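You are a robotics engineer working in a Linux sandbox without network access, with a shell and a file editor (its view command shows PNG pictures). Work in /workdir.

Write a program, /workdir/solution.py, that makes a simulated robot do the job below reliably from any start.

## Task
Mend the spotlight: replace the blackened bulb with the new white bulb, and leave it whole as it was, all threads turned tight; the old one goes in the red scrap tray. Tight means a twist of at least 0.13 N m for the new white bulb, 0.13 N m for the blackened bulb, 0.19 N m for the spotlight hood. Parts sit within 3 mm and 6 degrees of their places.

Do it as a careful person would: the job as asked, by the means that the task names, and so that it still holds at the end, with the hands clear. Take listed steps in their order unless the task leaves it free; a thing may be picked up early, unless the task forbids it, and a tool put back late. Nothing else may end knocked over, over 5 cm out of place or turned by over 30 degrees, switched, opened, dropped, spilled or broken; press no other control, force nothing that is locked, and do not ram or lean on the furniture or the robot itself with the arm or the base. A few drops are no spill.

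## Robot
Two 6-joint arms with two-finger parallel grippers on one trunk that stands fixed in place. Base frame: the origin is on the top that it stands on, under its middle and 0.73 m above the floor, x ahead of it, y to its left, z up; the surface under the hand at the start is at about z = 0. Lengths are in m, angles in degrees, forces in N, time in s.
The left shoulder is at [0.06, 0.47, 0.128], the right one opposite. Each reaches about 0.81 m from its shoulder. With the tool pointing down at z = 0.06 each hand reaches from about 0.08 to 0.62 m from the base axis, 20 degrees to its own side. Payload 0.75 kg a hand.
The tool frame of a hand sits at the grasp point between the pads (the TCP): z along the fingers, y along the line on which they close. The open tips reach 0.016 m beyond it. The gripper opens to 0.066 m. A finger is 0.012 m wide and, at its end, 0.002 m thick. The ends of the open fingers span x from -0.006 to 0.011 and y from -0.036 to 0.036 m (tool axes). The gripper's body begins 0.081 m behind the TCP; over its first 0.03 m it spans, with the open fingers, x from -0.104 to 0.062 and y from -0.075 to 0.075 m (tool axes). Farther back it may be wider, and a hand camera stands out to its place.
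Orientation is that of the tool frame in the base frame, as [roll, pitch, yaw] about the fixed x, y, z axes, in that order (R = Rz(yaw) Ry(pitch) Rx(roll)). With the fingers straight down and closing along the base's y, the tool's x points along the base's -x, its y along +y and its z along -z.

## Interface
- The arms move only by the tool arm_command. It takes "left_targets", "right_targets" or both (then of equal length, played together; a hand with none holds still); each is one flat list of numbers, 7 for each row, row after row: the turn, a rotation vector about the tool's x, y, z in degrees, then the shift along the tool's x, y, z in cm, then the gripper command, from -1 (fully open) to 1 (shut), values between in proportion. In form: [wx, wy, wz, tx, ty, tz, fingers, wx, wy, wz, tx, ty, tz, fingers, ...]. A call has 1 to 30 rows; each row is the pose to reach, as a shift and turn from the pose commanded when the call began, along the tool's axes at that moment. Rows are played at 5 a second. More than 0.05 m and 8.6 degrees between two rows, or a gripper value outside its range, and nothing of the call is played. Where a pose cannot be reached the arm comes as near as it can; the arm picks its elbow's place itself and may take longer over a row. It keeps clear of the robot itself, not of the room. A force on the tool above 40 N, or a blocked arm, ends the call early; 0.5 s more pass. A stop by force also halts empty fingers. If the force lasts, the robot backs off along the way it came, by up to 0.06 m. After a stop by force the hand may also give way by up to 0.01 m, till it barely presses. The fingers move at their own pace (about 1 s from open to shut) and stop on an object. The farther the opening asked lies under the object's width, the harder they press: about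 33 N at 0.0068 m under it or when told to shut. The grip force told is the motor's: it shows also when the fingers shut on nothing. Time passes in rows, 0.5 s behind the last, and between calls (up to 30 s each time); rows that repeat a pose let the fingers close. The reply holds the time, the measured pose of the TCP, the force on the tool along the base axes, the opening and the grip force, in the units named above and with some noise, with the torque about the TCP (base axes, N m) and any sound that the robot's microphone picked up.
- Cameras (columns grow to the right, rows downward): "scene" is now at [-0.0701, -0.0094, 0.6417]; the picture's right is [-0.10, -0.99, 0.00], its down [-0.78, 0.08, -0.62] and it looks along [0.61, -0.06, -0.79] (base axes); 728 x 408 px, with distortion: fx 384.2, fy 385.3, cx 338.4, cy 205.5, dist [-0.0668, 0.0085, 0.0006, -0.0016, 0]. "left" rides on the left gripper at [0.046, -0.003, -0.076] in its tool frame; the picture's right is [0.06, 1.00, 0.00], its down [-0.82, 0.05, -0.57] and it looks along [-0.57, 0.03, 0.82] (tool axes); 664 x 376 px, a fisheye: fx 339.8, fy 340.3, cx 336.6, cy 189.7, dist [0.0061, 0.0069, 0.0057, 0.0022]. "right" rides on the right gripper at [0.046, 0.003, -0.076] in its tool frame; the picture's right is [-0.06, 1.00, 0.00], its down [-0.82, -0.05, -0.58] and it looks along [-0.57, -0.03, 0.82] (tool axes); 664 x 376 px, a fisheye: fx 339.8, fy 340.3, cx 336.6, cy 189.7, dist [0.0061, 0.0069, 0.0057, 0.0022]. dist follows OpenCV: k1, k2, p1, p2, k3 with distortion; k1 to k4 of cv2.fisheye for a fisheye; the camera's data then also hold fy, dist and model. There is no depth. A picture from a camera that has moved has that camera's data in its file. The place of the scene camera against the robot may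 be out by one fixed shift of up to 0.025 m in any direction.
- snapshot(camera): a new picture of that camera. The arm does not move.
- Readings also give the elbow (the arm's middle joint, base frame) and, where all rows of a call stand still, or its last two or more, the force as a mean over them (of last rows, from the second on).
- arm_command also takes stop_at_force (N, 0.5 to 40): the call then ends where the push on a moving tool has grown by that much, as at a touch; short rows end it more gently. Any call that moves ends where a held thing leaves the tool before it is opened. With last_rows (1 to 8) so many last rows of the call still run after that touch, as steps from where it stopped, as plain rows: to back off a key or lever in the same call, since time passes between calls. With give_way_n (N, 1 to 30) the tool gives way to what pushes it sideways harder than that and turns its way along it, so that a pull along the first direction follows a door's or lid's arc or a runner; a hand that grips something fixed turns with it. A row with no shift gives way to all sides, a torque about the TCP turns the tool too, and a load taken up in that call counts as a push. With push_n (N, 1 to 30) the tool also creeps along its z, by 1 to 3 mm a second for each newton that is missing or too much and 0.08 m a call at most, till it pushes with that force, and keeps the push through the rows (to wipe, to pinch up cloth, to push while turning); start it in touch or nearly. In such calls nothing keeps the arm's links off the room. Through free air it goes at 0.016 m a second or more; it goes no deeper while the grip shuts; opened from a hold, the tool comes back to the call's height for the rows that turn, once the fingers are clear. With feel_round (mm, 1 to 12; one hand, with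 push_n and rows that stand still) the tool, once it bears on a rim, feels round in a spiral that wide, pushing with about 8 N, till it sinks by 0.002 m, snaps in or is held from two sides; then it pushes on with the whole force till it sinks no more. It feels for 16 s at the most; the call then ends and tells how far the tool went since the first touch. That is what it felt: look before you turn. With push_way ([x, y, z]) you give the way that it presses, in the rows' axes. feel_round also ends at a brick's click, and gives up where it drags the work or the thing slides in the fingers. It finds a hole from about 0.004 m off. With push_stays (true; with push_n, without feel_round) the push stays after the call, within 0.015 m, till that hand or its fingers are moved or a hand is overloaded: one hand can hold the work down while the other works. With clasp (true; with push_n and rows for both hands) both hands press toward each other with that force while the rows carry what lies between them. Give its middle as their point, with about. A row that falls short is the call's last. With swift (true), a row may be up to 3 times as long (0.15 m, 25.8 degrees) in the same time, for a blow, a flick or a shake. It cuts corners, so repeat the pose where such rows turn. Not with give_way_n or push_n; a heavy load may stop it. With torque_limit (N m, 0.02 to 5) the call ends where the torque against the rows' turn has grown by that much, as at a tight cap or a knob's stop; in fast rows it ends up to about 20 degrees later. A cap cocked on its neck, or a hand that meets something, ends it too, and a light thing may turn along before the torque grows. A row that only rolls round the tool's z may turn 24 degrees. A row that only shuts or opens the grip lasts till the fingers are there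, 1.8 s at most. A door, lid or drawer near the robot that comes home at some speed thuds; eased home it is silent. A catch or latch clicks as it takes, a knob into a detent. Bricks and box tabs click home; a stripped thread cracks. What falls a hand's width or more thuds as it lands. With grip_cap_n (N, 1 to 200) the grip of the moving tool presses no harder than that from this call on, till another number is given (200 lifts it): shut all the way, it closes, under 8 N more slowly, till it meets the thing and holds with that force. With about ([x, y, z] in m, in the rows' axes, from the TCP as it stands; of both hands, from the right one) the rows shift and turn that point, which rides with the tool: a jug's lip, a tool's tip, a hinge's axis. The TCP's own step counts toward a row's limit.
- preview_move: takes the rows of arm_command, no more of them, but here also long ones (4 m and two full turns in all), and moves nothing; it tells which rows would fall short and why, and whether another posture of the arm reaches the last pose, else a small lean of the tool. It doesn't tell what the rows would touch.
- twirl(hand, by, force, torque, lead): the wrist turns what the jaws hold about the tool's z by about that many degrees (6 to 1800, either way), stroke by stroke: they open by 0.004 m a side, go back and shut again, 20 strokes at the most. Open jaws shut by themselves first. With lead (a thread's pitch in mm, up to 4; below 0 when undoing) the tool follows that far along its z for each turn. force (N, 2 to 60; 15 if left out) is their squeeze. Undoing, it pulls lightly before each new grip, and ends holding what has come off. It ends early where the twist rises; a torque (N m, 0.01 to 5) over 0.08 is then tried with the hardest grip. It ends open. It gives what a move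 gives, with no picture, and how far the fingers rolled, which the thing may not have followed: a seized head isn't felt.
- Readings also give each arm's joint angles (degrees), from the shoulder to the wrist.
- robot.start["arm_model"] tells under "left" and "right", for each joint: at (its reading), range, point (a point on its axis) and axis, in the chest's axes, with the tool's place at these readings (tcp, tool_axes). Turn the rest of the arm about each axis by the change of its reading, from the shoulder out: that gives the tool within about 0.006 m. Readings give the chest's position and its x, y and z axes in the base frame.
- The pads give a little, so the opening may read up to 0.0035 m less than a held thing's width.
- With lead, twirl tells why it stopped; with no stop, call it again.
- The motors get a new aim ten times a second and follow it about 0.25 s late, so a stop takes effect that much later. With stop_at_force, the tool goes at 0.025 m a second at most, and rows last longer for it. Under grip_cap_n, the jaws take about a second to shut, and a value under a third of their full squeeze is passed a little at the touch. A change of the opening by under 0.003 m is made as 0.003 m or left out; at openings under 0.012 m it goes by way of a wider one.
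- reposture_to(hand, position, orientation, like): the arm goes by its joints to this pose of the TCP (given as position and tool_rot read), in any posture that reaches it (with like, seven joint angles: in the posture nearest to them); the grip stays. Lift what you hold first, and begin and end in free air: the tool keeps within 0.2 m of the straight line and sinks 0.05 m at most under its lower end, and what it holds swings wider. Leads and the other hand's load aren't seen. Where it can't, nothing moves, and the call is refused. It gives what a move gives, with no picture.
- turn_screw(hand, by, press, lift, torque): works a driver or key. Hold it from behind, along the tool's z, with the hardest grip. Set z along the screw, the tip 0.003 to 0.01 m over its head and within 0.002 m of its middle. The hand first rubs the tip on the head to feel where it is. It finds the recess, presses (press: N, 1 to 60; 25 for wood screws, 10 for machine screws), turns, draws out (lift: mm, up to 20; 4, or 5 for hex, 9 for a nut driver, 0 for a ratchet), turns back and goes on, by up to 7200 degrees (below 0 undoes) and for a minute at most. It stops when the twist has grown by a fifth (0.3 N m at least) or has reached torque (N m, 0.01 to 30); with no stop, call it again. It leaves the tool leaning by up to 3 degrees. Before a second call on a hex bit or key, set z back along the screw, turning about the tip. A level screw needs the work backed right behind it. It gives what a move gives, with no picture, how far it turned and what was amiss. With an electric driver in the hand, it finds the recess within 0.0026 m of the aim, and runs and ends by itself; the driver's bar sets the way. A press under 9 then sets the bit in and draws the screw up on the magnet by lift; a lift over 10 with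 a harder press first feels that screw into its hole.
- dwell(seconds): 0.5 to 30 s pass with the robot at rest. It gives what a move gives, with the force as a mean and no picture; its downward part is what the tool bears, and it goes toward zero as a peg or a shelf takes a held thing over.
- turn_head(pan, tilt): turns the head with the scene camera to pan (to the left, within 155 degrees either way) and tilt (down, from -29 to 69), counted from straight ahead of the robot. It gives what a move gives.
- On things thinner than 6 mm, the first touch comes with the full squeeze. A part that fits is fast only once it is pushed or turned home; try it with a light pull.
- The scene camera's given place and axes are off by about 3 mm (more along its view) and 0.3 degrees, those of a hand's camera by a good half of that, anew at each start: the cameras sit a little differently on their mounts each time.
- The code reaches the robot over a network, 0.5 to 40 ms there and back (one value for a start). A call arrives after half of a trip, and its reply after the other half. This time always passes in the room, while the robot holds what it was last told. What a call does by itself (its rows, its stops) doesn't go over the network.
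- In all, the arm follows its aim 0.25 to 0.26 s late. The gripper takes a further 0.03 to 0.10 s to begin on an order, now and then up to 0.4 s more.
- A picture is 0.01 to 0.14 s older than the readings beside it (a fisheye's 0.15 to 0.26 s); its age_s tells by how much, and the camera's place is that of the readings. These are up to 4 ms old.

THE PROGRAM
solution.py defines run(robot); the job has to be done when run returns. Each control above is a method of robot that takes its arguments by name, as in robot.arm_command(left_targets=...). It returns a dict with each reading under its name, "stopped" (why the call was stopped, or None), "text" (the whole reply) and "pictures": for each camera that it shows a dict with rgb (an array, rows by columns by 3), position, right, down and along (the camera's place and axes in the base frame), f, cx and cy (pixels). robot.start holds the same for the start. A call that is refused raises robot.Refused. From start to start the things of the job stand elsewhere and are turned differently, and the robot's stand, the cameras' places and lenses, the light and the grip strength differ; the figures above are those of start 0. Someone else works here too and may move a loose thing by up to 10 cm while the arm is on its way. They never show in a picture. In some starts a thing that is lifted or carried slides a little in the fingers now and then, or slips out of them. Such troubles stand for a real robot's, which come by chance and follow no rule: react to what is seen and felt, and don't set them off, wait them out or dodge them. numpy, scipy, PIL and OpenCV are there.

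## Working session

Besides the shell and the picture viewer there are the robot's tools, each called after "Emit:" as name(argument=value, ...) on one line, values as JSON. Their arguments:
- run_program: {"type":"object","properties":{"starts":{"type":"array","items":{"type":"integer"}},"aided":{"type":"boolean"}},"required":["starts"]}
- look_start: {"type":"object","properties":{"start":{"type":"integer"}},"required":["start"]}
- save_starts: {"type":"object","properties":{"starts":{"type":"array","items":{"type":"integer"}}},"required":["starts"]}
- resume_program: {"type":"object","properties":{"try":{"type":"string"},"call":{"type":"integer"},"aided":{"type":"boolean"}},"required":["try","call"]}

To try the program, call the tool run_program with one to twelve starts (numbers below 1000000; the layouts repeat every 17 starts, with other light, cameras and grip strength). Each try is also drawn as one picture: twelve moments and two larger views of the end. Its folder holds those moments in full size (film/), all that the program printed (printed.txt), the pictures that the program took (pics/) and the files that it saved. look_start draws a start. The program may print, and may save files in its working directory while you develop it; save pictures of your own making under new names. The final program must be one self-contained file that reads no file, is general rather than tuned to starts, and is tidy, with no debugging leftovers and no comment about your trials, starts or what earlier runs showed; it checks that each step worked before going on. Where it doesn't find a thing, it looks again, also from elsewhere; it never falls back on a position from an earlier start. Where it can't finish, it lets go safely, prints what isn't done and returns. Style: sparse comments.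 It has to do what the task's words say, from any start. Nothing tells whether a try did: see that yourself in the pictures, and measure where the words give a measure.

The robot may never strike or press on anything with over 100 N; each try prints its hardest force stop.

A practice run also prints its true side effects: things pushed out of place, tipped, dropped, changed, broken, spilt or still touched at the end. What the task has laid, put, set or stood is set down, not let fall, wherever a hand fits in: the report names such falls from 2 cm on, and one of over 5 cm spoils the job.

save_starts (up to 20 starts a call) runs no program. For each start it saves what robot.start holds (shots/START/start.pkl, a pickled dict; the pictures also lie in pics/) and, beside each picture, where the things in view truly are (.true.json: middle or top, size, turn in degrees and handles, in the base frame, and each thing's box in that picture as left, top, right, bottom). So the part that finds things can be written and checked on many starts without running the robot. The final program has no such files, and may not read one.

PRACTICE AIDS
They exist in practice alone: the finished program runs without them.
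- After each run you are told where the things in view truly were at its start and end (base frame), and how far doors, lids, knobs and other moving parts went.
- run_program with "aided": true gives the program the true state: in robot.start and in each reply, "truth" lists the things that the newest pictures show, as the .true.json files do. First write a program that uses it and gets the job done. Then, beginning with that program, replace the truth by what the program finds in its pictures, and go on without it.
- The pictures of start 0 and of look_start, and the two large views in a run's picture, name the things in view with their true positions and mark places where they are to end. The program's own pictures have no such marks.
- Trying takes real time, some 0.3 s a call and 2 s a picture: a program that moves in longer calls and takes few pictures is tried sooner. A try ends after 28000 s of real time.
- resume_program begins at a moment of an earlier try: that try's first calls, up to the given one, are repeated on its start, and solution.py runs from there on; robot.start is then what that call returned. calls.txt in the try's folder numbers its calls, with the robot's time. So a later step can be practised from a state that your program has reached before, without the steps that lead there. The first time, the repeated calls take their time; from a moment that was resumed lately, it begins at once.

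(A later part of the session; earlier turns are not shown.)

```bash
cd /workdir && cat src/40_arm.py
```

```text
class Arm:
    """One arm. Its pose is that of its readings, corrected by what its camera has shown."""

    FRICTION = np.array([0.17, 0.75, 0.35, 0.08, 0.12, 0.1])
    OPEN, CRUISE = 0.066, 0.17

    def __init__(self, robot, side):
        self.robot, self.side = robot, side
        self.chain = Chain(robot.start['arm_model'][side], np.array(robot.start['chest position']))
        self.read(robot.start)
        self.aim, self.stopped, self.opening = self.q.copy(), None, self.OPEN
        self.offset, self.sag, self.lead = np.zeros((3, 6))
        self.mount = self.held = self.grip = None

    def read(self, reply):
        def value(name):
            return np.array(reply[f'{self.side}_{name}'], float)
        self.reading = Pose(value('position'), Rotation.from_euler('xyz', value('tool_rot'), degrees=True).as_matrix())
        rough = value('joint angles')[self.chain.moving]
        fine = self.chain.follow(*self.reading, rough)
        self.q = rough if fine is None else fine
        self.force, self.twist = value('wrist_force'), -value('wrist_torque') @ self.reading.axis
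        self.width = float(value('gripper_width'))

    @property
    def pose(self):
        return self.chain.pose(self.q + self.offset)

    @property
    def load(self):
        """The pose of the held part."""
        return self.pose @ self.grip

    @property
    def wrist(self):
        """How far the wrist is rolled in the sense that tightens."""
        return self.q[5] * self.chain.sense

    @property
    def has_lost_hold(self):
        return self.held is not None and self.width < 0.01

    def solve(self, pose):
        q = self.chain.solve(*pose)
        return None if q is None else q - self.offset

    def send(self, rows, aim, **options):
        grip = float(np.clip(1 - 2 * self.opening / self.OPEN, -1, 1))
        targets = [float(x) for row in rows for x in (*row, grip)]
        reply = self.robot.arm_command(**{self.side + '_targets': targets}, **options)
        self.read(reply)
        self.stopped = reply['stopped'] or ('out of reach' if 'out of reach' in reply['text'] else None)
        self.aim = self.q.copy() if self.stopped else aim
        if self.has_lost_hold and np.any(rows):
            raise Trouble(f'the {self.held.name} has slipped out of the fingers')
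        return not self.stopped

    def play(self, aims, **options):
        for first in range(0, len(aims), 20):
            batch = aims[first:first + 20]
            p0, R0 = self.chain.pose(self.aim)
            rows = [np.r_[turn_vector(R0.T @ R), 100 * R0.T @ (p - p0)] for p, R in map(self.chain.pose, batch)]
            if not self.send(rows, batch[-1], **options):
                return False
        return True

    def path(self, goal, stride):
        """Joint angles along the straight way to goal, the wrist rolling evenly."""
        (p0, R0), (p1, R1) = self.chain.pose(self.q), self.chain.pose(goal)
        count = int(max(norm(p1 - p0) / stride, angle(R0[:, 2], R1[:, 2]) / 5)) + 1
        while True:
            q, way = self.q, [self.q]
            for part in np.linspace(0, 1, count + 1)[1:]:
                q = self.chain.follow(p0 + (p1 - p0) * part, swing(R0[:, 2], R1[:, 2], part) @ R0, q)
                if q is None or count > 300:
                    raise Trouble(f'the {self.side} arm has no straight way to its goal')
                way.append(np.r_[q[:5], self.q[5] + (goal[5] - self.q[5]) * part])
            facings = [self.chain.pose(q).R for q in way]
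            widest = max(norm(turn_vector(a.T @ b)) for a, b in zip(facings, facings[1:]))
            if widest < 6:
                return way
            count = int(count * widest / 5.8) + 1

    def move(self, pose, stride=0.03, aside=(0, 0), rest=False):
        """One straight move; the aim makes up for each joint's sag and leads it by its friction.

        aside is a small level shift that is left to the wrist, whose joints stick least.
        With rest, the other joints are left without a lead, so that they don't creep."""
        goal = self.solve(pose)
        if goal is None:
            raise Trouble(f'the {self.side} arm does not reach {np.round(pose.p, 3)}')
        if not self.stopped:
            self.sag = self.aim - self.lead - self.q
        self.lead[:3] *= not rest
        here, _, points, axes = self.chain.frames(goal)
        levers = np.cross(axes, here - points)[3:5, :2].T
        self.sag[3:5] += np.degrees(np.linalg.pinv(levers, 0.1) @ aside[:2])
        way, aims = self.path(goal, stride), []
        for before, q in zip(way, way[1:]):
            self.lead = np.clip(self.lead + 12 * self.FRICTION * (q - before), -self.FRICTION, self.FRICTION)
            aims.append(q + self.sag + self.lead)
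        if not self.play(aims):
            raise Trouble(f'the {self.side} arm was stopped: {self.stopped}')

    def miss(self, pose):
        """How far the fingers, or the lower end of what they hold, are from where pose would put them."""
        point = self.grip.p if self.held else np.zeros(3)
        return pose.at(point) - self.pose.at(point)

    def settle(self, pose, within=0.0006):
        for _ in range(12):
            miss = self.miss(pose)
            if norm(miss[:2]) > max(within, 0.002) or abs(miss[2]) > max(within, 0.0013) \
                    or norm(turn_vector(pose.R.T @ self.pose.R)) > 1.2:
                self.move(pose, 0.01)
                log('  settle', -1000 * self.miss(pose), turn_vector(self.pose.R @ pose.R.T), self.force)  # DEV
            elif norm(miss[:2]) > within:
                self.move(self.pose, aside=0.8 * miss, rest=True)
                log('  trim', -1000 * self.miss(pose), turn_vector(self.pose.R @ pose.R.T), self.force)  # DEV
            else:
                break

    def feel(self, by, force, line=None):
        """Go up or down that far in short steps, unless something resists with that force; tells whether it did.

        With line, a pose, the tool is kept plumb with it."""
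        start, sign = self.pose.p[2], np.sign(by)
        for _ in range(int(abs(by) / 0.001) + 12):
            if sign * (self.pose.p[2] - start - by) > 0:
                return False
            self.move(self.pose.shifted(sign * 0.002 * Z), aside=0.7 * self.miss(line or self.pose))
            log('  feel', -1000 * self.miss(line or self.pose)[:2], 1000 * (self.pose.p[2] - start), self.force)  # DEV
            if -sign * self.force[2] > force:
                break
        return True

    def above(self, pose):
        """The pose at carrying height, righted and drawn in as far as is needed to reach it."""
        raised, inward = level(pose.p, max(pose.p[2], self.CRUISE)), unit(level(self.chain.shoulder - pose.p))
        options = [Pose(raised + by * inward, swing(pose.axis, -Z, part) @ pose.R).spun(spin)
                   for part, by, spin in product((0, 0.25, 0.5, 1), np.arange(0, 0.1, 0.01), (0, 12, -12))]
        return next((option for option in options if self.solve(option) is not None), options[0])

    def rise(self):
        if self.pose.p[2] < self.CRUISE - 0.01:
            self.move(self.above(self.pose), 0.02)

    def travel(self, goal):
        """Go over everything on the table, and round the head's post."""
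        self.rise()
        here, there = self.pose, self.above(goal)
        run = level(there.p - here.p)
        part = -here.p @ run / max(run @ run, 1e-9)
        nearest = level(here.p) + part * run
        if 0 < part < 1 and norm(nearest) < 0.14:
            self.move(Pose(level(0.16 * unit(nearest), self.CRUISE), swing(here.axis, there.axis, part) @ here.R))
        self.move(there)
        if norm(there.p - goal.p) > 0.002:
            self.move(goal, 0.015)

    def anchor(self):
        """Make the commanded pose a known one."""
        p, R = self.chain.pose(self.aim)
        orientation = Rotation.from_matrix(R).as_euler('xyz', degrees=True)
        like = np.zeros(7)
        like[self.chain.moving] = self.aim
        self.read(self.robot.reposture_to(hand=self.side, position=p.tolist(), orientation=orientation.tolist(),
                                          like=like.tolist()))

    def jaws(self, opening, **options):
        self.opening = opening
        return self.send([np.zeros(6)], self.aim, **options)

    def roll(self, by, advance=0.0, pace=20.0, **options):
        count = int(abs(by) / pace) + 1
        rows = [np.array([0, 0, by, 0, 0, 100 * advance]) * (i + 1) / count for i in range(count)]
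        aim = self.aim + np.eye(6)[5] * by * self.chain.sense
        p, R = self.chain.pose(aim)
        done = self.send(rows, self.chain.follow(p + advance * R[:, 2], R, aim), **options)
        log('  roll', by, self.wrist, self.twist, self.force, self.width, 1000 * self.pose.p)  # DEV
        return done

    def pause(self, seconds=0.5):
        self.read(self.robot.dwell(seconds=seconds))

    def snapshot(self):
        self.pause()
        return View(self.robot.snapshot(camera=self.side)['pictures'][self.side])

    def find_camera(self):
        """Place the camera on the hand by the outline of the open fingers."""
        view = self.snapshot()
        view.p, view.R = given = self.reading.inverse() @ Pose(view.p, view.R)
        fingers, score = locate(view, FINGERS, [standing((0, 0, 0))], 0.006, (0.003, 0.2))
        log('fingers', self.side, 1000 * fingers.p, score)  # DEV
        if score < 0.5:
            raise Trouble(f'the {self.side} camera does not show the fingers')
        self.mount = fingers.inverse() @ given

    def look(self):
        view = self.snapshot()
        view.p, view.R = self.pose @ self.mount
        view.blank(*(self.pose.at(finger_hull(side, self.width)) for side in (1, -1)))
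        keep(view, self)  # DEV
        return view
```

```bash
cd /workdir && sed -n 1,400p src/50_job.py
```

```text
def best_plan(plans):
    return max(plans, key=lambda plan: plan[0])


class Job:
    def __init__(self, robot):
        self.robot = robot
        self.arms = [Arm(robot, side) for side in ('left', 'right')]
        self.hood = Part('hood', HOOD, 0.0305, HOOD_SEAT, 33, HOOD_PITCH, 0.42)
        self.lens = Part('lens', LENS, 0.0185, NECK_TOP, 22)
        self.old, self.new = Bulb('blackened bulb', OLD_BULB), Bulb('new bulb', NEW_BULB)
        self.stack = [self.old, self.lens, self.hood]
        self.parts = self.stack + [self.new]
        self.head_shift = np.zeros(3)
        self.lamp = self.tray = self.holder = self.survey = self.heights = None

    # What stands where

    def solids(self, but=None):
        top = max([NECK_TOP] + [part.seat + part.shape.height for part in self.stack if part is not but])
        found = [(self.lamp, solid) for solid in (Solid(0, 0, 0, 0, 0.029, top), *FOOT_SOLIDS, PLATE_SOLID)]
        if self.tray:
            found += [(self.tray, solid) for solid in TRAY_WALLS + [TRAY_FLOOR]]
        if self.holder:
            found += [(self.holder, BOARD_SOLID), (self.holder, RING_SOLID)]
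        return found + [part.solid() for part in self.parts if part.pose and part not in self.stack + [but]]

    def clearance(self, points, but):
        return np.min([solid.distance(pose.local(points)) for pose, solid in self.solids(but)], 0)

    def could_be_at(self, part, pose):
        """Whether no other thing is known to take up that place."""
        p = pose.at(Z * part.shape.height / 2)
        among_scrap = self.old not in self.parts and TRAY_FLOOR.distance(self.tray.local(level(p))) < 0
        return self.clearance(level(p, np.clip(p[2], 0.015, 0.034)), part) > 0 and not among_scrap

    def hulls(self):
        return [pose.at(solid.hull()) for pose, solid in self.solids()]

    def glance(self):
        self.robot.dwell(seconds=0.5)
        view = View(self.robot.snapshot(camera='scene')['pictures']['scene'])
        view.p += self.head_shift
        keep(view)  # DEV
        return Survey(view)

    def look_round(self):
        for arm in self.arms:
            self.park(arm)
        for pan, tilt in ((0, 66), (20, 58), (-20, 58)):
            self.robot.turn_head(pan=pan, tilt=tilt)
            survey = self.glance()
            lamp, tray, view = survey.lamp(), survey.tray(), survey.view
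            if lamp and tray:
                break
        else:
            raise Trouble('the spotlight or the tray is not in sight')
        self.lamp = standing(view.on_level(view.project(lamp.p), 0), lamp.yaw)
        self.survey, self.tray, self.holder = survey, tray, survey.holder()
        view.blank(*self.hulls()[:1 + len(FOOT_SOLIDS)])
        self.heights = survey.heights(self.hulls())
        log('survey', self.lamp.p, self.lamp.yaw, self.tray.p, self.holder and self.holder.p)  # DEV

    def true_up(self, arm, first):
        """Work out an arm's joint errors from a look at the lamp; the first arm also places the head camera."""
        arm.offset = np.zeros(6)
        out = level(self.lamp.p - arm.chain.shoulder)
        for back, height in ((0.07, 0.17), (0.11, 0.2)):
            reach = min(norm(out) - back, 0.52)
            self.go(arm, Pose(level(arm.chain.shoulder, height) + reach * unit(out), pointing_down(yaw_of(out))))
            view, top = arm.look(), self.lamp.at(Z * WHOLE_LAMP.height)
            guesses = [self.lamp] + [self.lamp.turned(turn(3 * way), top) for way in circle(6)]
            seen, score = locate(view, WHOLE_LAMP, guesses, 0.045, (0.02, 5), (12, 8, 6, 4, 3, 2), 8)
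            mark(view, WHOLE_LAMP, seen, score)  # DEV
            if score > 0.6:
                break
        else:
            raise Trouble(f'the {arm.side} camera does not show the spotlight')
        if first:
            self.head_shift += level(seen.p - self.lamp.p)
            self.lamp = standing(level(seen.p), self.lamp.yaw)
        q = arm.chain.follow(*(self.lamp @ seen.inverse() @ arm.pose), arm.q)
        log('true_up', arm.side, score, None if q is None else q - arm.q, 1000 * self.head_shift)  # DEV
        if q is None or np.abs(q - arm.q).max() > 10:
            raise Trouble('the spotlight has been moved')
        arm.offset = q - arm.q

    # Moving

    def park(self, arm):
        home = Pose(np.array([0.28, arm.chain.shoulder[1], 0.24]), pointing_down(0))
        if norm(arm.pose.p - home.p) > 0.04:
            arm.travel(home)

    def go(self, arm, goal):
        self.park(self.other(arm))
        arm.travel(goal)

    def other(self, arm):
        return self.arms[arm is self.arms[0]]

    def nearest_arm(self, p):
        return min(self.arms, key=lambda arm: norm(p - arm.chain.shoulder))

    @property
    def worker(self):
        return self.nearest_arm(self.lamp.p)

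    def ease(self, arm, tool, part):
        """How well the arm can hold this pose with its fingers open round the part; -inf if not at all."""
        lean = angle(tool.axis, -Z)
        if lean > 58:
            return -np.inf
        fingers = np.vstack([finger_hull(side, part.opening) for side in (1, -1)])
        points = tool.at(np.vstack([fingers, HAND]))
        from_post = norm(points[:, :2], axis=1) - 0.03
        gaps = np.min([self.clearance(points, part), points[:, 2] - in_grid(self.heights, points), from_post], 0)
        gap = min(gaps[:len(fingers)].min(), gaps[len(fingers):].min() / 3, 0.008)
        q = arm.solve(tool) if gap > 0.0015 else None
        stretch = norm(tool.at(-0.2 * Z) - arm.chain.shoulder)
        if q is None or not (0.24 < stretch < 0.585 and 22 < q[4] < 117 and abs(q[5]) < 166):
            return -np.inf
        if arm.solve(tool.shifted(-0.048 * tool.axis)) is None:
            return -np.inf
        strain = abs(q[3]) / 200 + (q[4] / 70 - 1) ** 4 + (q[5] / 200) ** 4 + max(stretch - 0.55, 0) / 0.04
        return gap / 0.004 - lean / 100 - strain

    def easiest(self, arm, part, poses, grip, lifts=(0,)):
        """Of the part's poses, each spun every way about its axis, the one that suits the arm best."""
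        plans = []
        for pose, by in product(poses, range(0, 360, 12)):
            tool = pose.spun(by) @ grip.inverse()
            ease = min(self.ease(arm, tool.shifted(lift * Z), part) for lift in lifts)
            plans.append((ease + 0.05 * (by == 0), pose.spun(by)))
        return best_plan(plans)

    # Seeing parts

    def hover(self, arm, part, p, aside=0.0):
        """Hold the hand upright over p, or that far beside it; tells whether it can."""
        ways = [Pose(np.array([-0.02, y, 0]), part.grip().R) for y in {aside, -aside}]
        ease, place, way = best_plan((*self.easiest(arm, part, [standing(p)], way), way) for way in ways)
        if ease > -np.inf:
            self.go(arm, place @ way.inverse())
        return ease > -np.inf

    def inspect(self, part, places):
        """Look down on these places till the part shows plainly; failing that, take the best that was seen."""
        best, found, slack = 0.5, None, (0.01, 10)
        for p, height in ((p, height) for p in places for height in (0.1, 0.15)):
            arm = self.nearest_arm(p)
            if self.hover(arm, part, level(p, height)):
                view = arm.look()
                fit = locate(view, part.shape, part.likely_poses(p), 0.025, slack, count=12)
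                pose, score = polish(view, part.shape, fit, slack)
                mark(view, part.shape, pose, score)  # DEV
                log('inspect', part.name, score, pose.at(Z * 0.032), yaw_of(pose.axis), angle(pose.axis, Z))  # DEV
                bottom = pose.at(part.shape.hulls())[..., 2].min()
                if score > best and -0.016 < bottom < 0.022 and self.could_be_at(part, pose):
                    best, found = score, pose
            if best > 0.575:
                break
        part.pose = found

    def likely_places(self, part):
        """The likeliest places in the last picture of the table, then those from a thorough new look."""
        for thorough in (False, True):
            if thorough:
                self.look_round()
            places = self.survey.strays(self.hulls(), self.heights)
            if thorough:
                places += self.survey.clutter(self.heights)
            poses = [pose for pose in self.survey.candidates(part, places, self.lamp.p) if self.could_be_at(part, pose)]
            yield from (pose.at(Z * part.waist) for pose in poses[:6 if thorough else 2])

    def find(self, part):
        self.inspect(part, self.likely_places(part))
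        if part.pose is None:
            raise Trouble(f'the {part.name} is not in sight')

    def lamp_shape(self):
        return lamp_with(self.stack[-1].shape, self.stack[-1].seat + self.stack[-1].proud) if self.stack else OPEN_LAMP

    def look_on_lamp(self, part):
        """See whether a lost part has fallen into its place, or is perched above it."""
        self.hover(self.worker, part, level(self.lamp.p, 0.16))
        view, slack = self.worker.look(), (0.004, 8)
        placed, bare = (locate(view, shape, [self.lamp], 0.015, (0.004, 1))[1]
                        for shape in (lamp_with(part.shape, part.threshold), self.lamp_shape()))
        perches = [self.lamp.shifted(z * Z) for z in np.arange(0.075, 0.11, 0.005)]
        pose, perched = polish(view, part.shape, locate(view, part.shape, perches, 0.015, slack), slack)
        log('on lamp', part.name, placed, bare, perched)  # DEV
        if placed > max(bare, 0.55):
            self.put_on_stack(part)
        elif perched > max(bare, 0.5):
            part.pose = pose

    def put_on_stack(self, part):
        self.stack.append(part)
        part.proud = part.threshold - part.seat

    def sight_lamp_past(self, arm, shape, span, heights=(0,)):
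        """See where the lamp is, looking past the held part."""
        view = arm.look()
        if not self.sight_held(arm, view):
            raise Trouble(f'the {arm.held.name} does not sit right in the fingers')
        view.blank(*arm.load.at(arm.held.shape.hulls()))
        lamp, score = locate(view, shape, [self.lamp.shifted(z * Z) for z in heights], span, (0.003, 0.5), count=24)
        mark(view, shape, lamp, score)  # DEV
        log('lamp', score, 1000 * lamp.at(Z * NECK_TOP), 1000 * self.lamp.p, angle(lamp.axis, Z))  # DEV
        if score < 0.38:
            raise Trouble('the spotlight is not where it was')
        return lamp

    def approach_lamp(self, arm):
        """Carry the held part to the lamp, and see that this still stands in its place."""
        self.hover(arm, arm.held, level(self.lamp.p, arm.CRUISE), 0.1)
        seen = self.sight_lamp_past(arm, self.lamp_shape(), 0.02)
        if norm(level(seen.at(Z * NECK_TOP) - self.lamp.p)) > 0.005:
            self.lamp = standing(level(seen.at(Z * NECK_TOP)), seen.yaw)

    def sight_loose(self, arm, part, span):
        view = arm.look()
        flat = not isinstance(part, Bulb) and angle(part.pose.axis, Z) < 6
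        guess = part.pose.turned(swing(part.pose.axis, Z), part.pose.at(Z * part.waist)) if flat else part.pose
        pose, score = locate(view, part.shape, [guess], span, (0.004, 0.1 if flat else 5))
        mark(view, part.shape, pose, score)  # DEV
        log('sight', part.name, score, 1000 * pose.p, 1000 * (pose.p - part.pose.p), angle(pose.axis, Z))  # DEV
        part.pose = pose if score > 0.42 else None
        if part.pose is None:
            raise Trouble(f'the {part.name} is not where it was')

    def sight_lamp(self, arm, span):
        """See where the lamp is, and how far its uppermost part stands proud of its seat."""
        view, part, slack = arm.look(), self.stack[-1], (0.004, 1)
        first = locate(view, lamp_with(part.shape, part.seat + part.proud), [self.lamp], span, slack)[0]
        heights = np.arange(-0.0015, TURNS * part.pitch + 0.005, 0.00075)
        fits = [refine(view, lamp_with(part.shape, part.seat + z), first, slack, (3, 2, 2)) for z in heights]
        best = np.argmax([score for _, score in fits])
        pose, score = fits[best]
        mark(view, (part.shape, part.seat + heights[best]), pose, score)  # DEV
        log('lamp+', part.name, score, 1000 * heights[best], 1000 * pose.at(Z * 0.09), pose.yaw, angle(pose.axis, Z))  # DEV
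        if score < 0.45:
            raise Trouble('the spotlight is not as it was')
        part.proud = heights[best]
        waist = pose.at(Z * (part.seat + part.proud + part.waist))
        self.lamp, part.pose = standing(level(waist), pose.yaw), standing(waist - Z * part.waist)

    def sight_held(self, arm, view):
        """See how the part sits in the fingers now; tells whether that could be made out."""
        tool, guess, shape, slack = arm.pose, arm.load, arm.held.shape_in_hand, (0.003, 5)
        slid = [guess.turned(turn(by * tool.R[:, 1]), tool.at(0.01 * Z)).shifted(out * tool.axis)
                for by in range(-21, 22, 7) for out in np.linspace(-0.004, 0.016, 6)]
        near = refine(view, shape, guess, slack, (8, 6, 4, 3, 2, 2))
        far = polish(view, shape, locate(view, shape, slid, 0.009, slack, count=12), slack)
        doubt = 0.04 if arm.held.shows_whole(arm.grip) else 0.25
        pose, score = far if far[1] > near[1] + doubt else near
        mark(view, shape, pose, score)  # DEV
        log('held', arm.held.name, score, 1000 * (arm.pose.local(pose.p) - arm.grip.p), angle(pose.axis, guess.axis), near[1], far[1])  # DEV
        if score > 0.45:
            arm.grip = tool.inverse() @ pose.spun_like(guess)
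        return score > 0.45

    # Taking and putting down

    def close_in(self, arm, part, grip, span=0.003):
        """Bring the open fingers round the part by eye, and shut them."""
        for _ in range(4):
            if part in self.stack:
                self.sight_lamp(arm, span)
            else:
                self.sight_loose(arm, part, span)
            goal = part.pose.spun_like(arm.pose @ grip) @ grip.inverse()
            if norm(goal.p - arm.pose.p) > 0.008:
                span = 0.003
                arm.settle(goal.shifted(goal.axis * (goal.axis @ (arm.pose.p - goal.p))), 0.0015)
                arm.move(goal, 0.006)
            else:
                arm.settle(goal)
                break
        arm.jaws(0, grip_cap_n=part.squeeze)
        log('shut', part.name, arm.width, arm.force, 1000 * arm.pose.local(goal.p))  # DEV
        if abs(arm.width + 0.0015 - part.width) > 0.003:
            arm.jaws(part.opening)
            raise Trouble(f'the fingers missed the {part.name}')
        arm.held, arm.grip = part, grip

    def grasp(self, arm, part, pose, lean=0.0):
        grip = part.grip(lean)
        goal = pose @ grip.inverse()
        arm.opening = part.opening
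        self.go(arm, goal.shifted(-0.045 * goal.axis))
        self.close_in(arm, part, grip, 0.015)

    def release(self, arm):
        part, arm.held = arm.held, None
        part.pose = arm.pose @ arm.grip
        arm.jaws(part.opening)

    def withdraw(self, arm):
        back = arm.pose.shifted(-0.035 * arm.pose.axis)
        if arm.solve(back) is not None:
            arm.move(back, 0.008)
        arm.rise()

    def lift(self, arm):
        arm.held.pose = None
        raised = arm.pose.shifted(0.045 * Z)
        if arm.pose.p[2] < arm.CRUISE - 0.01 and arm.solve(raised) is not None:
            arm.move(raised, 0.006)
        arm.rise()

    def regrip(self, arm, wrist):
        part = arm.held
        self.release(arm)
        arm.roll(wrist - arm.wrist)
        self.close_in(arm, part, part.grip())

    def over_lamp(self, arm, z, wrist):
        """An upright pose on the lamp's axis that the hand grips with its wrist rolled so far."""
        return standing(level(self.lamp.p, z), yaw_of(arm.chain.shoulder - self.lamp.p) - wrist)

    def take_off(self, arm, part):
        self.grasp(arm, part, self.over_lamp(arm, part.seat + part.proud, 150 if part.pitch else 0))
        if part.pitch:
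            self.unscrew(arm, part)
        self.stack.remove(part)
        self.lift(arm)

    def unscrew(self, arm, part):
        for stroke in range(10):
            if stroke:
                self.regrip(arm, 155)
            elif part.proud < 1.5 * part.pitch:
                arm.roll(-60, -part.pitch / 6, 6)
            elif not arm.feel(0.007, 7):
                return
            by = -155 - arm.wrist
            free = arm.roll(by, part.pitch * by / 360, torque_limit=0.2)
            nearly_off = part.proud > (TURNS - 1.1) * part.pitch or stroke > 2
            if (nearly_off or not free) and not arm.feel(0.007, 7):
                return
        raise Trouble(f'the {part.name} does not come off')

    def set_down(self, arm, pose):
        self.go(arm, pose.shifted(0.04 * Z) @ arm.grip.inverse())
        if self.sight_held(arm, arm.look()):
            if angle(arm.load.axis, pose.axis) > 12:
                raise Trouble(f'the {arm.held.name} has slid in the fingers')
            arm.settle(pose.shifted(0.012 * Z) @ arm.grip.inverse(), 0.003)
        arm.feel(pose.p[2] - arm.load.p[2] - (0.007 if isinstance(arm.held, Bulb) else 0.014), 4)
        log('touch', 1000 * (arm.load.p - pose.p))  # DEV
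        self.release(arm)
        self.withdraw(arm)

    def free_spots(self, arm, near, but=None):
        room = np.minimum(self.survey.room(), self.clearance(GRID, but))
        reach = norm(GRID - level(arm.chain.shoulder), axis=-1)
        merit = 8 * np.minimum(room, 0.08) - norm(GRID - level(near), axis=-1)
        if self.new.pose and self.new is not but:
            behind = level(self.new.pose.p) + 0.14 * unit(level(self.new.pose.axis))
            merit += 3 * np.minimum(norm(GRID - behind, axis=-1), 0.15)
        merit[(room < 0.05) | (np.abs(reach - 0.37) > 0.14) | (norm(GRID, axis=-1) < 0.17) | (GRID[..., 0] < 0.06)] = -9
        for _ in range(4):
            if merit.max() > -9:
                spot = GRID[np.unravel_index(merit.argmax(), merit.shape)]
                merit[norm(GRID - spot, axis=-1) < 0.05] = -9
                yield spot

    def holding(self, part):
        return next((arm for arm in self.arms if arm.held is part), None)

    def pick_up(self, part, ways):
        """Take a loose part in the easiest of these ways (arm, lean, merit); gives the arm, or None."""
        plans = []
        for arm, lean, merit in ways:
            ease, pose = self.easiest(arm, part, [part.pose], part.grip(lean))
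            plans.append((ease + merit, arm, pose, lean))
        ease, arm, pose, lean = best_plan(plans)
        log('pick', part.name, arm.side, lean, [plan[0] for plan in plans])  # DEV
        if ease == -np.inf:
            return None
        self.grasp(arm, part, pose, lean)
        self.lift(arm)
        return arm

    def put_down(self, arm, taker):
        """Put the held part on the table, as nearly upright as it will go, where taker gets at it well."""
        part = arm.held
        spots = list(self.free_spots(taker, arm.pose.p, part))
        for (tilt, height), spot in product(part.rests, spots):
            plans, next_grip = [], part.grip(max(tilt - 38, 0))
            for pose in part.resting(spot, tilt, height):
                ease, spun = self.easiest(arm, part, [pose], arm.grip)
                plans.append((ease + 2 * self.easiest(taker, part, [pose], next_grip)[0], spun))
            ease, pose = best_plan(plans)
            log('spot', tilt, spot, ease)  # DEV
            if ease > -np.inf:
```

```bash
cd /workdir && sed -n '401,$p' src/50_job.py
```

```text
                self.set_down(arm, pose)
                self.inspect(part, [spot])
                if part.pose is None:
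                    raise Trouble(f'the {part.name} is not where it was put')
                return
        raise Trouble(f'there is no room to put the {part.name} down')

    def fetch(self, part, ways, suits):
        """Gives an arm that holds the part in a grip that suits, putting it down between grips if need be."""
        taker = max(ways, key=lambda way: way[2])[0]
        anyhow = [(arm, side * lean, -lean / 30) for arm in self.arms for side in (1, -1)
                  for lean in (0, 38, 45, 52, 65, 80, 95, 128, 135, 142, 180)]
        for _ in range(5):
            if part in self.stack:
                self.take_off(taker if norm(level(self.lamp.p - taker.chain.shoulder)) < 0.54 else self.worker, part)
            if part.pose is None and not self.holding(part):
                self.find(part)
            arm = self.holding(part) or self.pick_up(part, ways) or self.pick_up(part, anyhow)
            if arm is None:
                break
            if suits(arm):
                return arm
            self.put_down(arm, taker)
        part.pose = None
        raise Trouble(f'the {part.name} cannot be taken')

    # The steps

    def get_bearings(self):
        for arm in self.arms:
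            if arm.mount is None:
                self.park(arm)
                arm.anchor()
                arm.find_camera()
        self.look_round()
        worker = self.worker
        self.true_up(worker, True)
        self.true_up(self.other(worker), False)
        before = self.lamp.p
        self.look_round()
        log('lamp again', 1000 * (self.lamp.p - before))  # DEV
        if norm(self.lamp.p - before) > 0.005:
            raise Trouble('the spotlight has been moved')
        self.find(self.new)

    def set_aside(self, part):
        if part in self.stack or self.holding(part):
            self.put_down(self.fetch(part, [(self.worker, 0, 0)], lambda arm: True), self.worker)
        if part.pose is None:
            self.find(part)

    def into_tray(self, arm):
        """The best way for the arm to lay the bulb in the tray."""
        plans = []
        for tilt in (35, 45, 52, 72):
            poses = [leaning(self.tray.at(Z * tilt / 8000) - 0.025 * heading(yaw), 0, yaw, tilt)
                     for yaw in range(0, 360, 20)]
            ease, pose = self.easiest(arm, self.old, poses, arm.grip)
            plans.append((ease + tilt / 40, pose))
        log('tray plan', arm.side, [plan[0] for plan in plans])  # DEV
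        return best_plan(plans)

    def scrap(self):
        ways = [(self.nearest_arm(self.tray.p), lean, 0) for lean in (45, 65, 80)]
        arm = self.fetch(self.old, ways, lambda arm: self.into_tray(arm)[0] > -np.inf)
        pose = self.into_tray(arm)[1]
        self.go(arm, arm.above(pose @ arm.grip.inverse()))
        if self.glance().tray_moved(self.tray):
            raise Trouble('the tray has been moved')
        self.set_down(arm, pose)
        self.old.pose = None
        self.look_round()
        if not self.survey.tray_filled(self.tray):
            raise Trouble('the blackened bulb is not in the tray')
        self.parts.remove(self.old)

    def over_socket(self, arm, grip):
        return self.easiest(arm, self.new, [self.lamp.shifted(Z * self.new.threshold)], grip, (0, 0.05))

    def stand_bulb(self, part):
        ways = [(arm, lean, self.over_socket(arm, part.grip(lean))[0] - abs(lean - 36) / 30)
                for arm in self.arms for lean in (30, 36, 42, 48, 54)]
        arm = self.fetch(part, ways,
                         lambda arm: part.shows_whole(arm.grip) and self.over_socket(arm, arm.grip)[0] > -np.inf)
        self.approach_lamp(arm)
        ease, upright = self.over_socket(arm, arm.grip)
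        if ease == -np.inf:
            raise Trouble('the new bulb has slid in the fingers')
        self.go(arm, upright.shifted(0.055 * Z) @ arm.grip.inverse())
        for lift in (0.048, 0.02):
            arm.settle(upright.shifted(lift * Z) @ arm.grip.inverse(), 0.003)
        ahead = unit(level(arm.pose.axis))
        for offset in (None, 0, 0.0025, -0.0025):
            lamp = self.sight_lamp_past(arm, OPEN_LAMP, 0.008, np.linspace(-0.009, 0.009, 13))
            ready = Pose(lamp.at(Z * 0.047) + (offset or 0) * ahead, lamp.R).spun_like(upright)
            arm.settle(ready @ arm.grip.inverse(), 0.002 if offset is None else 0.001)
            if offset is not None:
                arm.feel(-0.022, 7)
                log('tip', 1000 * lamp.local((arm.pose @ arm.grip).p))  # DEV
                if lamp.local(arm.load.p)[2] < part.threshold + 0.003:
                    return self.leave_on_lamp(arm)
                arm.move(arm.pose.shifted(0.006 * Z))
        raise Trouble('the new bulb does not go into the socket')

    def leave_on_lamp(self, arm):
        self.put_on_stack(arm.held)
        self.release(arm)
        self.withdraw(arm)

    def check_seat(self, part):
        arm = self.worker
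        self.go(arm, self.over_lamp(arm, part.seat + 0.045, arm.wrist) @ part.grip().inverse())
        self.sight_lamp(arm, 0.005)
        if part.proud > 0.002:
            self.take_off(arm, part)
            raise Trouble(f'the {part.name} did not sit on its seat')

    def tighten(self, part):
        arm = self.worker
        self.grasp(arm, part, self.over_lamp(arm, part.seat + part.proud, -50))
        for _ in range(12):
            starting = part.proud > (TURNS - 0.4) * part.pitch
            if starting:
                arm.feel(-0.006, 7)
            by = min(150 - arm.wrist, 200 if starting else 360)
            if not arm.roll(by, part.pitch * by / 360, torque_limit=0.15) and self.wring(arm, part.twist):
                self.release(arm)
                return self.withdraw(arm)
            self.regrip(arm, -155)
        raise Trouble(f'the {part.name} does not tighten')

    def wring(self, arm, twist):
        """Turn on in small steps; tells whether about that twist was reached."""
        for _ in range(22):
            arm.roll(2)
            if arm.twist > twist or arm.wrist > 165:
                break
        return arm.twist > 0.85 * twist

    def mount(self, part):
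        if part not in self.stack:
            (self.stand_bulb if part is self.new else self.slip_over)(part)
        if part.pitch:
            self.tighten(part)
        self.check_seat(part)

    def slip_over(self, part):
        """Lower the part over the lamp's uppermost one, trying a little aside where it catches."""
        arm = self.fetch(part, [(self.worker, 0, 0)], lambda arm: arm is self.worker and angle(arm.grip.axis, -Z) < 20)
        self.approach_lamp(arm)
        top = self.stack[-1].seat + self.stack[-1].shape.height
        self.go(arm, self.over_lamp(arm, top + 0.015, 0) @ arm.grip.inverse())
        lamp = self.sight_lamp_past(arm, LAMP_BASE, 0.01)
        self.lamp = standing(level(lamp.at(Z * 0.09)), lamp.yaw)
        middle = self.over_lamp(arm, top + 0.004, 0) @ arm.grip.inverse()
        for offset in np.vstack([[0, 0, 0], 0.001 * circle(4), 0.002 * circle(6)]):
            line = Pose(level(middle.p + offset, min(middle.p[2], arm.pose.p[2] + 0.003)), middle.R)
            arm.settle(line, 0.0005)
            arm.feel(part.seat - lamp.local(arm.load.p)[2] - 0.005, 5, line)
            log('base', 1000 * lamp.local(arm.load.p))  # DEV
            if lamp.local(arm.load.p)[2] < part.threshold + 0.0025:
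                return self.leave_on_lamp(arm)
        raise Trouble(f'the {part.name} does not go on')

    # When something goes wrong

    def free_hands(self):
        for arm in self.arms:
            arm.pause(1.5)
            if arm.held in self.stack:
                self.release(arm)
            elif arm.has_lost_hold:
                arm.held.pose, arm.held = None, None
                arm.jaws(arm.OPEN)
            if arm.held:
                self.lift(arm)
            elif arm.pose.p[2] < arm.CRUISE - 0.01:
                self.withdraw(arm)

    def recover(self, afresh):
        """Take stock; afresh, also put down what is held, to take it in a new grip."""
        self.free_hands()
        if self.lamp is None:
            return
        self.look_round()
        for part in self.parts:
            arm = self.holding(part)
            if arm and afresh:
                self.put_down(arm, arm)
            elif not (arm or part.pose or part in self.stack):
                self.look_on_lamp(part)

    def give_up(self):
        try:
            self.recover(True)
            for arm in self.arms:
                self.park(arm)
        except (Trouble, self.robot.Refused) as trouble:
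            print(f'Clearing the hands: {trouble}')

    def attempt(self, name, step, *parts):
        for again in range(6):
            try:
                if again:
                    self.recover(again % 2 == 0)
                step(*parts)
                return True
            except (Trouble, self.robot.Refused) as trouble:
                log('TROUBLE', name, trouble, where(trouble))  # DEV
                print(f'Trying to {name}: {trouble}')
        return False


def run(robot):
    job = Job(robot)
    steps = [('find the things', job.get_bearings),
             ('take off the hood', job.set_aside, job.hood),
             ('take off the lens', job.set_aside, job.lens),
             ('put the blackened bulb in the tray', job.scrap),
             ('screw the new bulb in', job.mount, job.new),
             ('put the lens back', job.mount, job.lens),
             ('screw the hood on', job.mount, job.hood),
             ('clear the hands', job.look_round)]
    while steps and job.attempt(*steps[0]):
        steps.pop(0)
    if steps:
        job.give_up()
        print('Not done: ' + ', '.join(step[0] for step in steps))
```

```bash
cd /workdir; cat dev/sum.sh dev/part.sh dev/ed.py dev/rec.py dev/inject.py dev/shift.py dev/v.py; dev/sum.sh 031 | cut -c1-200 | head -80
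```

```text
#!/bin/bash
# sum.sh RUN [pattern]
for d in /workdir/runs/$1_start*; do echo "== $(basename $d)"; grep -E "TROUBLE|CRASH|END${2:+|$2}" $d/log.txt | cut -c1-${3:-230}; done
#!/bin/bash
# part.sh RUN_startS from to [pattern] [n]
awk -v a=$2 -v b=$3 '{c=substr($1,2)+0; if (c>=a && c<=b) print}' /workdir/runs/$1/log.txt | grep -E "${4:-INJECT|on lamp|inspect|pick|spot|held|TROUBLE|sight|shut}" | awk '!/spot .*-inf/' | sed 's/-inf /. /g' | cut -c1-140 | head -${5:-22}
def sub(p,a,b,new):
    p='/workdir/src/'+p; s=open(p).read(); assert s.count(a)==1,(a,s.count(a)); i=s.index(a); j=s.index(b,i+1) if b else len(s); open(p,'w').write(s[:i]+new+s[j:])
def rep(p,a,b):
    p='/workdir/src/'+p; s=open(p).read(); assert s.count(a)==1,(a,s.count(a)); open(p,'w').write(s.replace(a,b))
G,V,S,U,A,J='10_geometry.py','20_view.py','30_shapes.py','35_survey.py','40_arm.py','50_job.py'


import pickle, time, traceback
_REC = None
_LINES = []
_NAMES = {id(v): k for k, v in list(globals().items()) if isinstance(v, Shape)}


def _fmt(a):
    if isinstance(a, np.ndarray):
        return np.array2string(a, precision=3 if np.abs(a).max(initial=0) < 1 else 1, suppress_small=True, max_line_width=200)
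    if isinstance(a, (float, np.floating)):
        return f'{a:.4g}'
    if isinstance(a, (list, tuple)):
        return '[' + ' '.join(_fmt(x) for x in a) + ']'
    return str(a)


def log(*a):
    _LINES.append(f'c{len(_REC._log) - 1} p{_REC.shots - 1} t{_REC.t:.0f} ' + ' '.join(_fmt(x) for x in a))


def keep(view, arm=None):
    _REC.note('view', p=view.p.copy(), R=view.R.copy(), tool=None if arm is None else tuple(arm.pose))


def mark(view, shape, pose, score):
    _REC.note('fit', shape=_NAMES.get(id(shape)) or ("OPEN_LAMP" if isinstance(shape, Shape) else None) or f'lamp_with({_NAMES[id(shape[0])]},{float(shape[1])})', pose=tuple(pose), score=score, clear=np.packbits(view.clear > 0.5))


def where(e):
    return ' '.join(f'{f.name}:{f.lineno}' for f in traceback.extract_tb(e.__traceback__)[1:])


def truth():
    return {t['name']: t for t in _REC._log[-1][2].get('truth', [])}


class Rec:
    def __init__(self, robot):
        self._r = robot
        self.start = robot.start
        self.Refused = robot.Refused
        self._log = []
        self.shots, self.t = 0, 0
        self._add('start', {}, robot.start)

    def _add(self, name, kw, r):
        r = dict(r)
        r['pictures'] = {c: {k: v for k, v in p.items() if k != 'rgb'} for c, p in r.get('pictures', {}).items()}
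        self._log.append((name, kw, r))
        self.shots += name == 'snapshot'
        self.t = r.get('t', self.t)
        if r.get('stopped') or 'sound' in r.get('text', '') or 'out of reach' in r.get('text', ''):
            log('REPLY', r.get('stopped'), [k + ':' + str(v)[:80] for k, v in r.items() if 'sound' in k or 'reach' in k])

    def note(self, tag, **kw):
        self._log[-1][2].setdefault('notes', []).append((tag, kw))

    def save(self):
        import zlib
        open('log.txt', 'w').write('\n'.join(_LINES) + '\n')
        open('log.pkz', 'wb').write(zlib.compress(pickle.dumps(self._log)))

    def __getattr__(self, name):
        f = getattr(self._r, name)

        def call(**kw):
            r = f(**kw)
            self._add(name, kw, r)
            return r
        return call


_main = run


def run(robot):
    global _REC
    _REC = Rec(robot)
    try:
        _main(_REC)
    except Exception as e:
        log('CRASH', repr(e), where(e))
        print('CRASH', repr(e), where(e))
    finally:
        log('END cpu', time.process_time())
        _REC.save()

# dev: drop the held part on the n-th high move of a chosen part
_move = Arm.move
_PLAN = {}
def _dropping_move(self, pose, *a, **k):
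    if not _PLAN:
        rng = np.random.default_rng(int(abs(self.robot.start['left_position'][0]) * 1e4) + SEED)
        _PLAN.update({name: int(rng.integers(1, n)) for name, n in VICTIMS}); _PLAN['rng'] = rng
    if self.held and self.held.name in _PLAN and self.pose.p[2] > 0.08 and pose.p[2] > 0.15:
        _PLAN[self.held.name] -= 1
        if _PLAN[self.held.name] == 0:
            rng = _PLAN['rng']; f = rng.uniform(0.3, 1)
            _move(self, Pose(self.pose.p + f * (pose.p - self.pose.p), self.pose.R), *a, **k)
            _move(self, self.pose.turned(turn(rng.uniform(-12, 12) * self.pose.R[:, 1]), self.pose.p))
            log('INJECT drop', self.held.name, self.pose.p)
            self.jaws(0.066); self.robot.dwell(seconds=1); self.jaws(0)
            raise Trouble('drop')
    return _move(self, pose, *a, **k)
Arm.move = _dropping_move


# dev: fake "someone moved it" by shifting the belief just before the arm sets out
_EV = {}
def _event(job, key):
    if not _EV:
        _EV['rng'] = np.random.default_rng(int(abs(job.robot.start['left_position'][0]) * 1e4) + SEED)
    if key in _EV:
        return None
    _EV[key] = 1; rng = _EV['rng']
    if rng.random() > PSHIFT:
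        return None
    by = heading(rng.uniform(0, 360)) * rng.uniform(0.015, 0.1)
    log('INJECT shift', key, by)
    return by
def _wrap(name, keyf, victimf):
    f = getattr(Job, name)
    def g(self, *a, **k):
        by = _event(self, name + keyf(self, *a))
        if by is not None:
            o, at = victimf(self, *a)
            setattr(o, at, getattr(o, at).shifted(by))
        return f(self, *a, **k)
    setattr(Job, name, g)
_wrap('true_up', lambda s, arm, first: str(first), lambda s, *a: (s, 'lamp'))
_wrap('take_off', lambda s, arm, part: part.name, lambda s, *a: (s, 'lamp'))
_wrap('tighten', lambda s, part: part.name, lambda s, *a: (s, 'lamp'))
_wrap('approach_lamp', lambda s, arm: arm.held.name, lambda s, *a: (s, 'lamp'))
_wrap('into_tray', lambda s, arm: '', lambda s, *a: (s, 'tray'))
_wrap('pick_up', lambda s, part, ways: part.name, lambda s, part, ways: (part, 'pose'))

SEED = 0
PSHIFT = 0.3
VICTIMS = [('lens', 12), ('new bulb', 6)]
== 031_start52
c27 p5 t40 TROUBLE find the things the spotlight has been moved get_bearings:1307
c262 p33 t399 TROUBLE screw the new bulb in drop mount:1406 stand_bulb:1349 g:1538 approach_lamp:1083 hover:1010 go:963 travel:816 _dropping_move:1513
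c371 p46 t567 TROUBLE screw the new bulb in the spotlight is not as it was mount:1408 g:1538 tighten:1384 grasp:1159 close_in:1136 sight_lamp:1110
c612 p69 t847 END cpu 58.32
== 031_start54
c25 p5 t38 TROUBLE find the things the spotlight has been moved get_bearings:1307
c214 p29 t310 TROUBLE put the blackened bulb in the tray the tray has been moved scrap:1333
c254 p34 t382 TROUBLE screw the new bulb in the new bulb is not where it was mount:1406 stand_bulb:1347 fetch:1282 g:1538 pick_up:1249 grasp:1159 close_in:1138 sight_loose:1097
c293 p39 t439 TROUBLE screw the new bulb in drop mount:1406 stand_bulb:1349 g:1538 approach_lamp:1083 hover:1010 go:963 travel:816 _dropping_move:1513
c667 p75 t888 END cpu 71.35
== 031_start55
c22 p5 t31 TROUBLE find the things the right camera does not show the spotlight get_bearings:1302 g:1538 true_up:944
c180 p24 t257 TROUBLE put the blackened bulb in the tray the spotlight is not as it was scrap:1329 fetch:1279 g:1538 take_off:1190 grasp:1159 close_in:1136 sight_lamp:1110
c233 p31 t358 TROUBLE put the blackened bulb in the tray the tray has been moved scrap:1333
c265 p35 t410 TROUBLE put the blackened bulb in the tray the blackened bulb is not where it was scrap:1329 fetch:1282 g:1538 pick_up:1249 grasp:1159 close_in:1138 sight_loose:1097
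c466 p59 t668 TROUBLE put the lens back the spotlight is not where it was mount:1406 slip_over:1414 g:1538 approach_lamp:1084 sight_lamp_past:1078
c477 p60 t688 TROUBLE put the lens back drop mount:1406 slip_over:1414 g:1538 approach_lamp:1083 hover:1010 go:963 travel:816 _dropping_move:1513
c521 p69 t759 TROUBLE put the lens back the lens is not where it was mount:1406 slip_over:1413 fetch:1282 g:1538 pick_up:1249 grasp:1159 close_in:1138 sight_loose:1097
c577 p80 t846 TROUBLE put the lens back the lens is not where it was mount:1406 slip_over:1413 fetch:1282 g:1538 pick_up:1249 grasp:1159 close_in:1138 sight_loose:1097
c680 p100 t988 TROUBLE put the lens back the lens is not where it was mount:1406 slip_over:1413 fetch:1282 g:1538 pick_up:1249 grasp:1159 close_in:1138 sight_loose:1097
c764 p116 t1111 TROUBLE put the lens back the lens is not where it was mount:1406 slip_over:1413 fetch:1282 g:1538 pick_up:1249 grasp:1159 close_in:1138 sight_loose:1097
c777 p118 t1136 END cpu 148.2
== 031_start56
c101 p13 t147 TROUBLE take off the lens the right arm does not reach [0.298 0.062 0.142] set_aside:1312 fetch:1279 g:1538 take_off:1190 grasp:1158 go:963 travel:818 _dropping_move:1514 move:750
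c223 p27 t326 TROUBLE screw the new bulb in the new bulb is not where it was mount:1406 stand_bulb:1347 fetch:1282 g:1538 pick_up:1249 grasp:1159 close_in:1138 sight_loose:1097
c260 p33 t387 TROUBLE screw the new bulb in drop mount:1406 stand_bulb:1353 go:963 travel:816 _dropping_move:1513
c332 p42 t495 TROUBLE screw the new bulb in the spotlight is not as it was mount:1408 g:1538 tighten:1384 grasp:1159 close_in:1136 sight_lamp:1110
c405 p50 t595 TROUBLE put the lens back the lens is not where it was mount:1406 slip_over:1413 fetch:1282 g:1538 pick_up:1249 grasp:1159 close_in:1138 sight_loose:1097
c472 p59 t675 TROUBLE screw the hood on the hood is not where it was mount:1406 slip_over:1413 fetch:1282 g:1538 pick_up:1249 grasp:1159 close_in:1138 sight_loose:1097
c614 p74 t840 END cpu 65.5
== 031_start58
c19 p4 t30 TROUBLE find the things the spotlight has been moved get_bearings:1302 g:1538 true_up:951
c240 p30 t348 TROUBLE screw the new bulb in the new bulb cannot be taken mount:1406 stand_bulb:1347 fetch:1289
c278 p36 t415 TROUBLE screw the new bulb in drop mount:1406 stand_bulb:1353 go:963 travel:815 _dropping_move:1513
c326 p46 t489 TROUBLE screw the new bulb in the spotlight or the tray is not in sight mount:1406 stand_bulb:1347 fetch:1281 find:1043 inspect:1016 <genexpr>:1016 likely_places:1035 look_round:923
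c337 p49 t504 TROUBLE screw the new bulb in the spotlight or the tray is not in sight recover:1449 look_round:923
c448 p71 t685 TROUBLE screw the new bulb in the new bulb is not where it was mount:1406 stand_bulb:1347 fetch:1282 g:1538 pick_up:1249 grasp:1159 close_in:1138 sight_loose:1097
c499 p82 t757 TROUBLE screw the new bulb in the spotlight or the tray is not in sight mount:1406 stand_bulb:1347 fetch:1281 find:1043 inspect:1016 <genexpr>:1016 likely_places:1035 look_round:923
c515 p86 t783 END cpu 117.3
== 031_start60
c26 p5 t37 TROUBLE find the things the spotlight has been moved get_bearings:1307
c253 p33 t386 TROUBLE screw the new bulb in the right arm does not reach [ 0.131 -0.091  0.17 ] mount:1406 stand_bulb:1349 g:1538 approach_lamp:1083 hover:1010 go:963 travel:815 _dropping_move:1514 mo
c263 p33 t413 TROUBLE screw the new bulb in drop recover:1449 look_round:915 park:959 travel:816 _dropping_move:1513
c345 p44 t523 TROUBLE screw the new bulb in the spotlight is not as it was mount:1408 g:1538 tighten:1384 grasp:1159 close_in:1136 sight_lamp:1110
c527 p61 t726 TROUBLE screw the hood on the spotlight is not as it was mount:1408 g:1538 tighten:1384 grasp:1159 close_in:1136 sight_lamp:1110
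c597 p69 t824 END cpu 57.94
```

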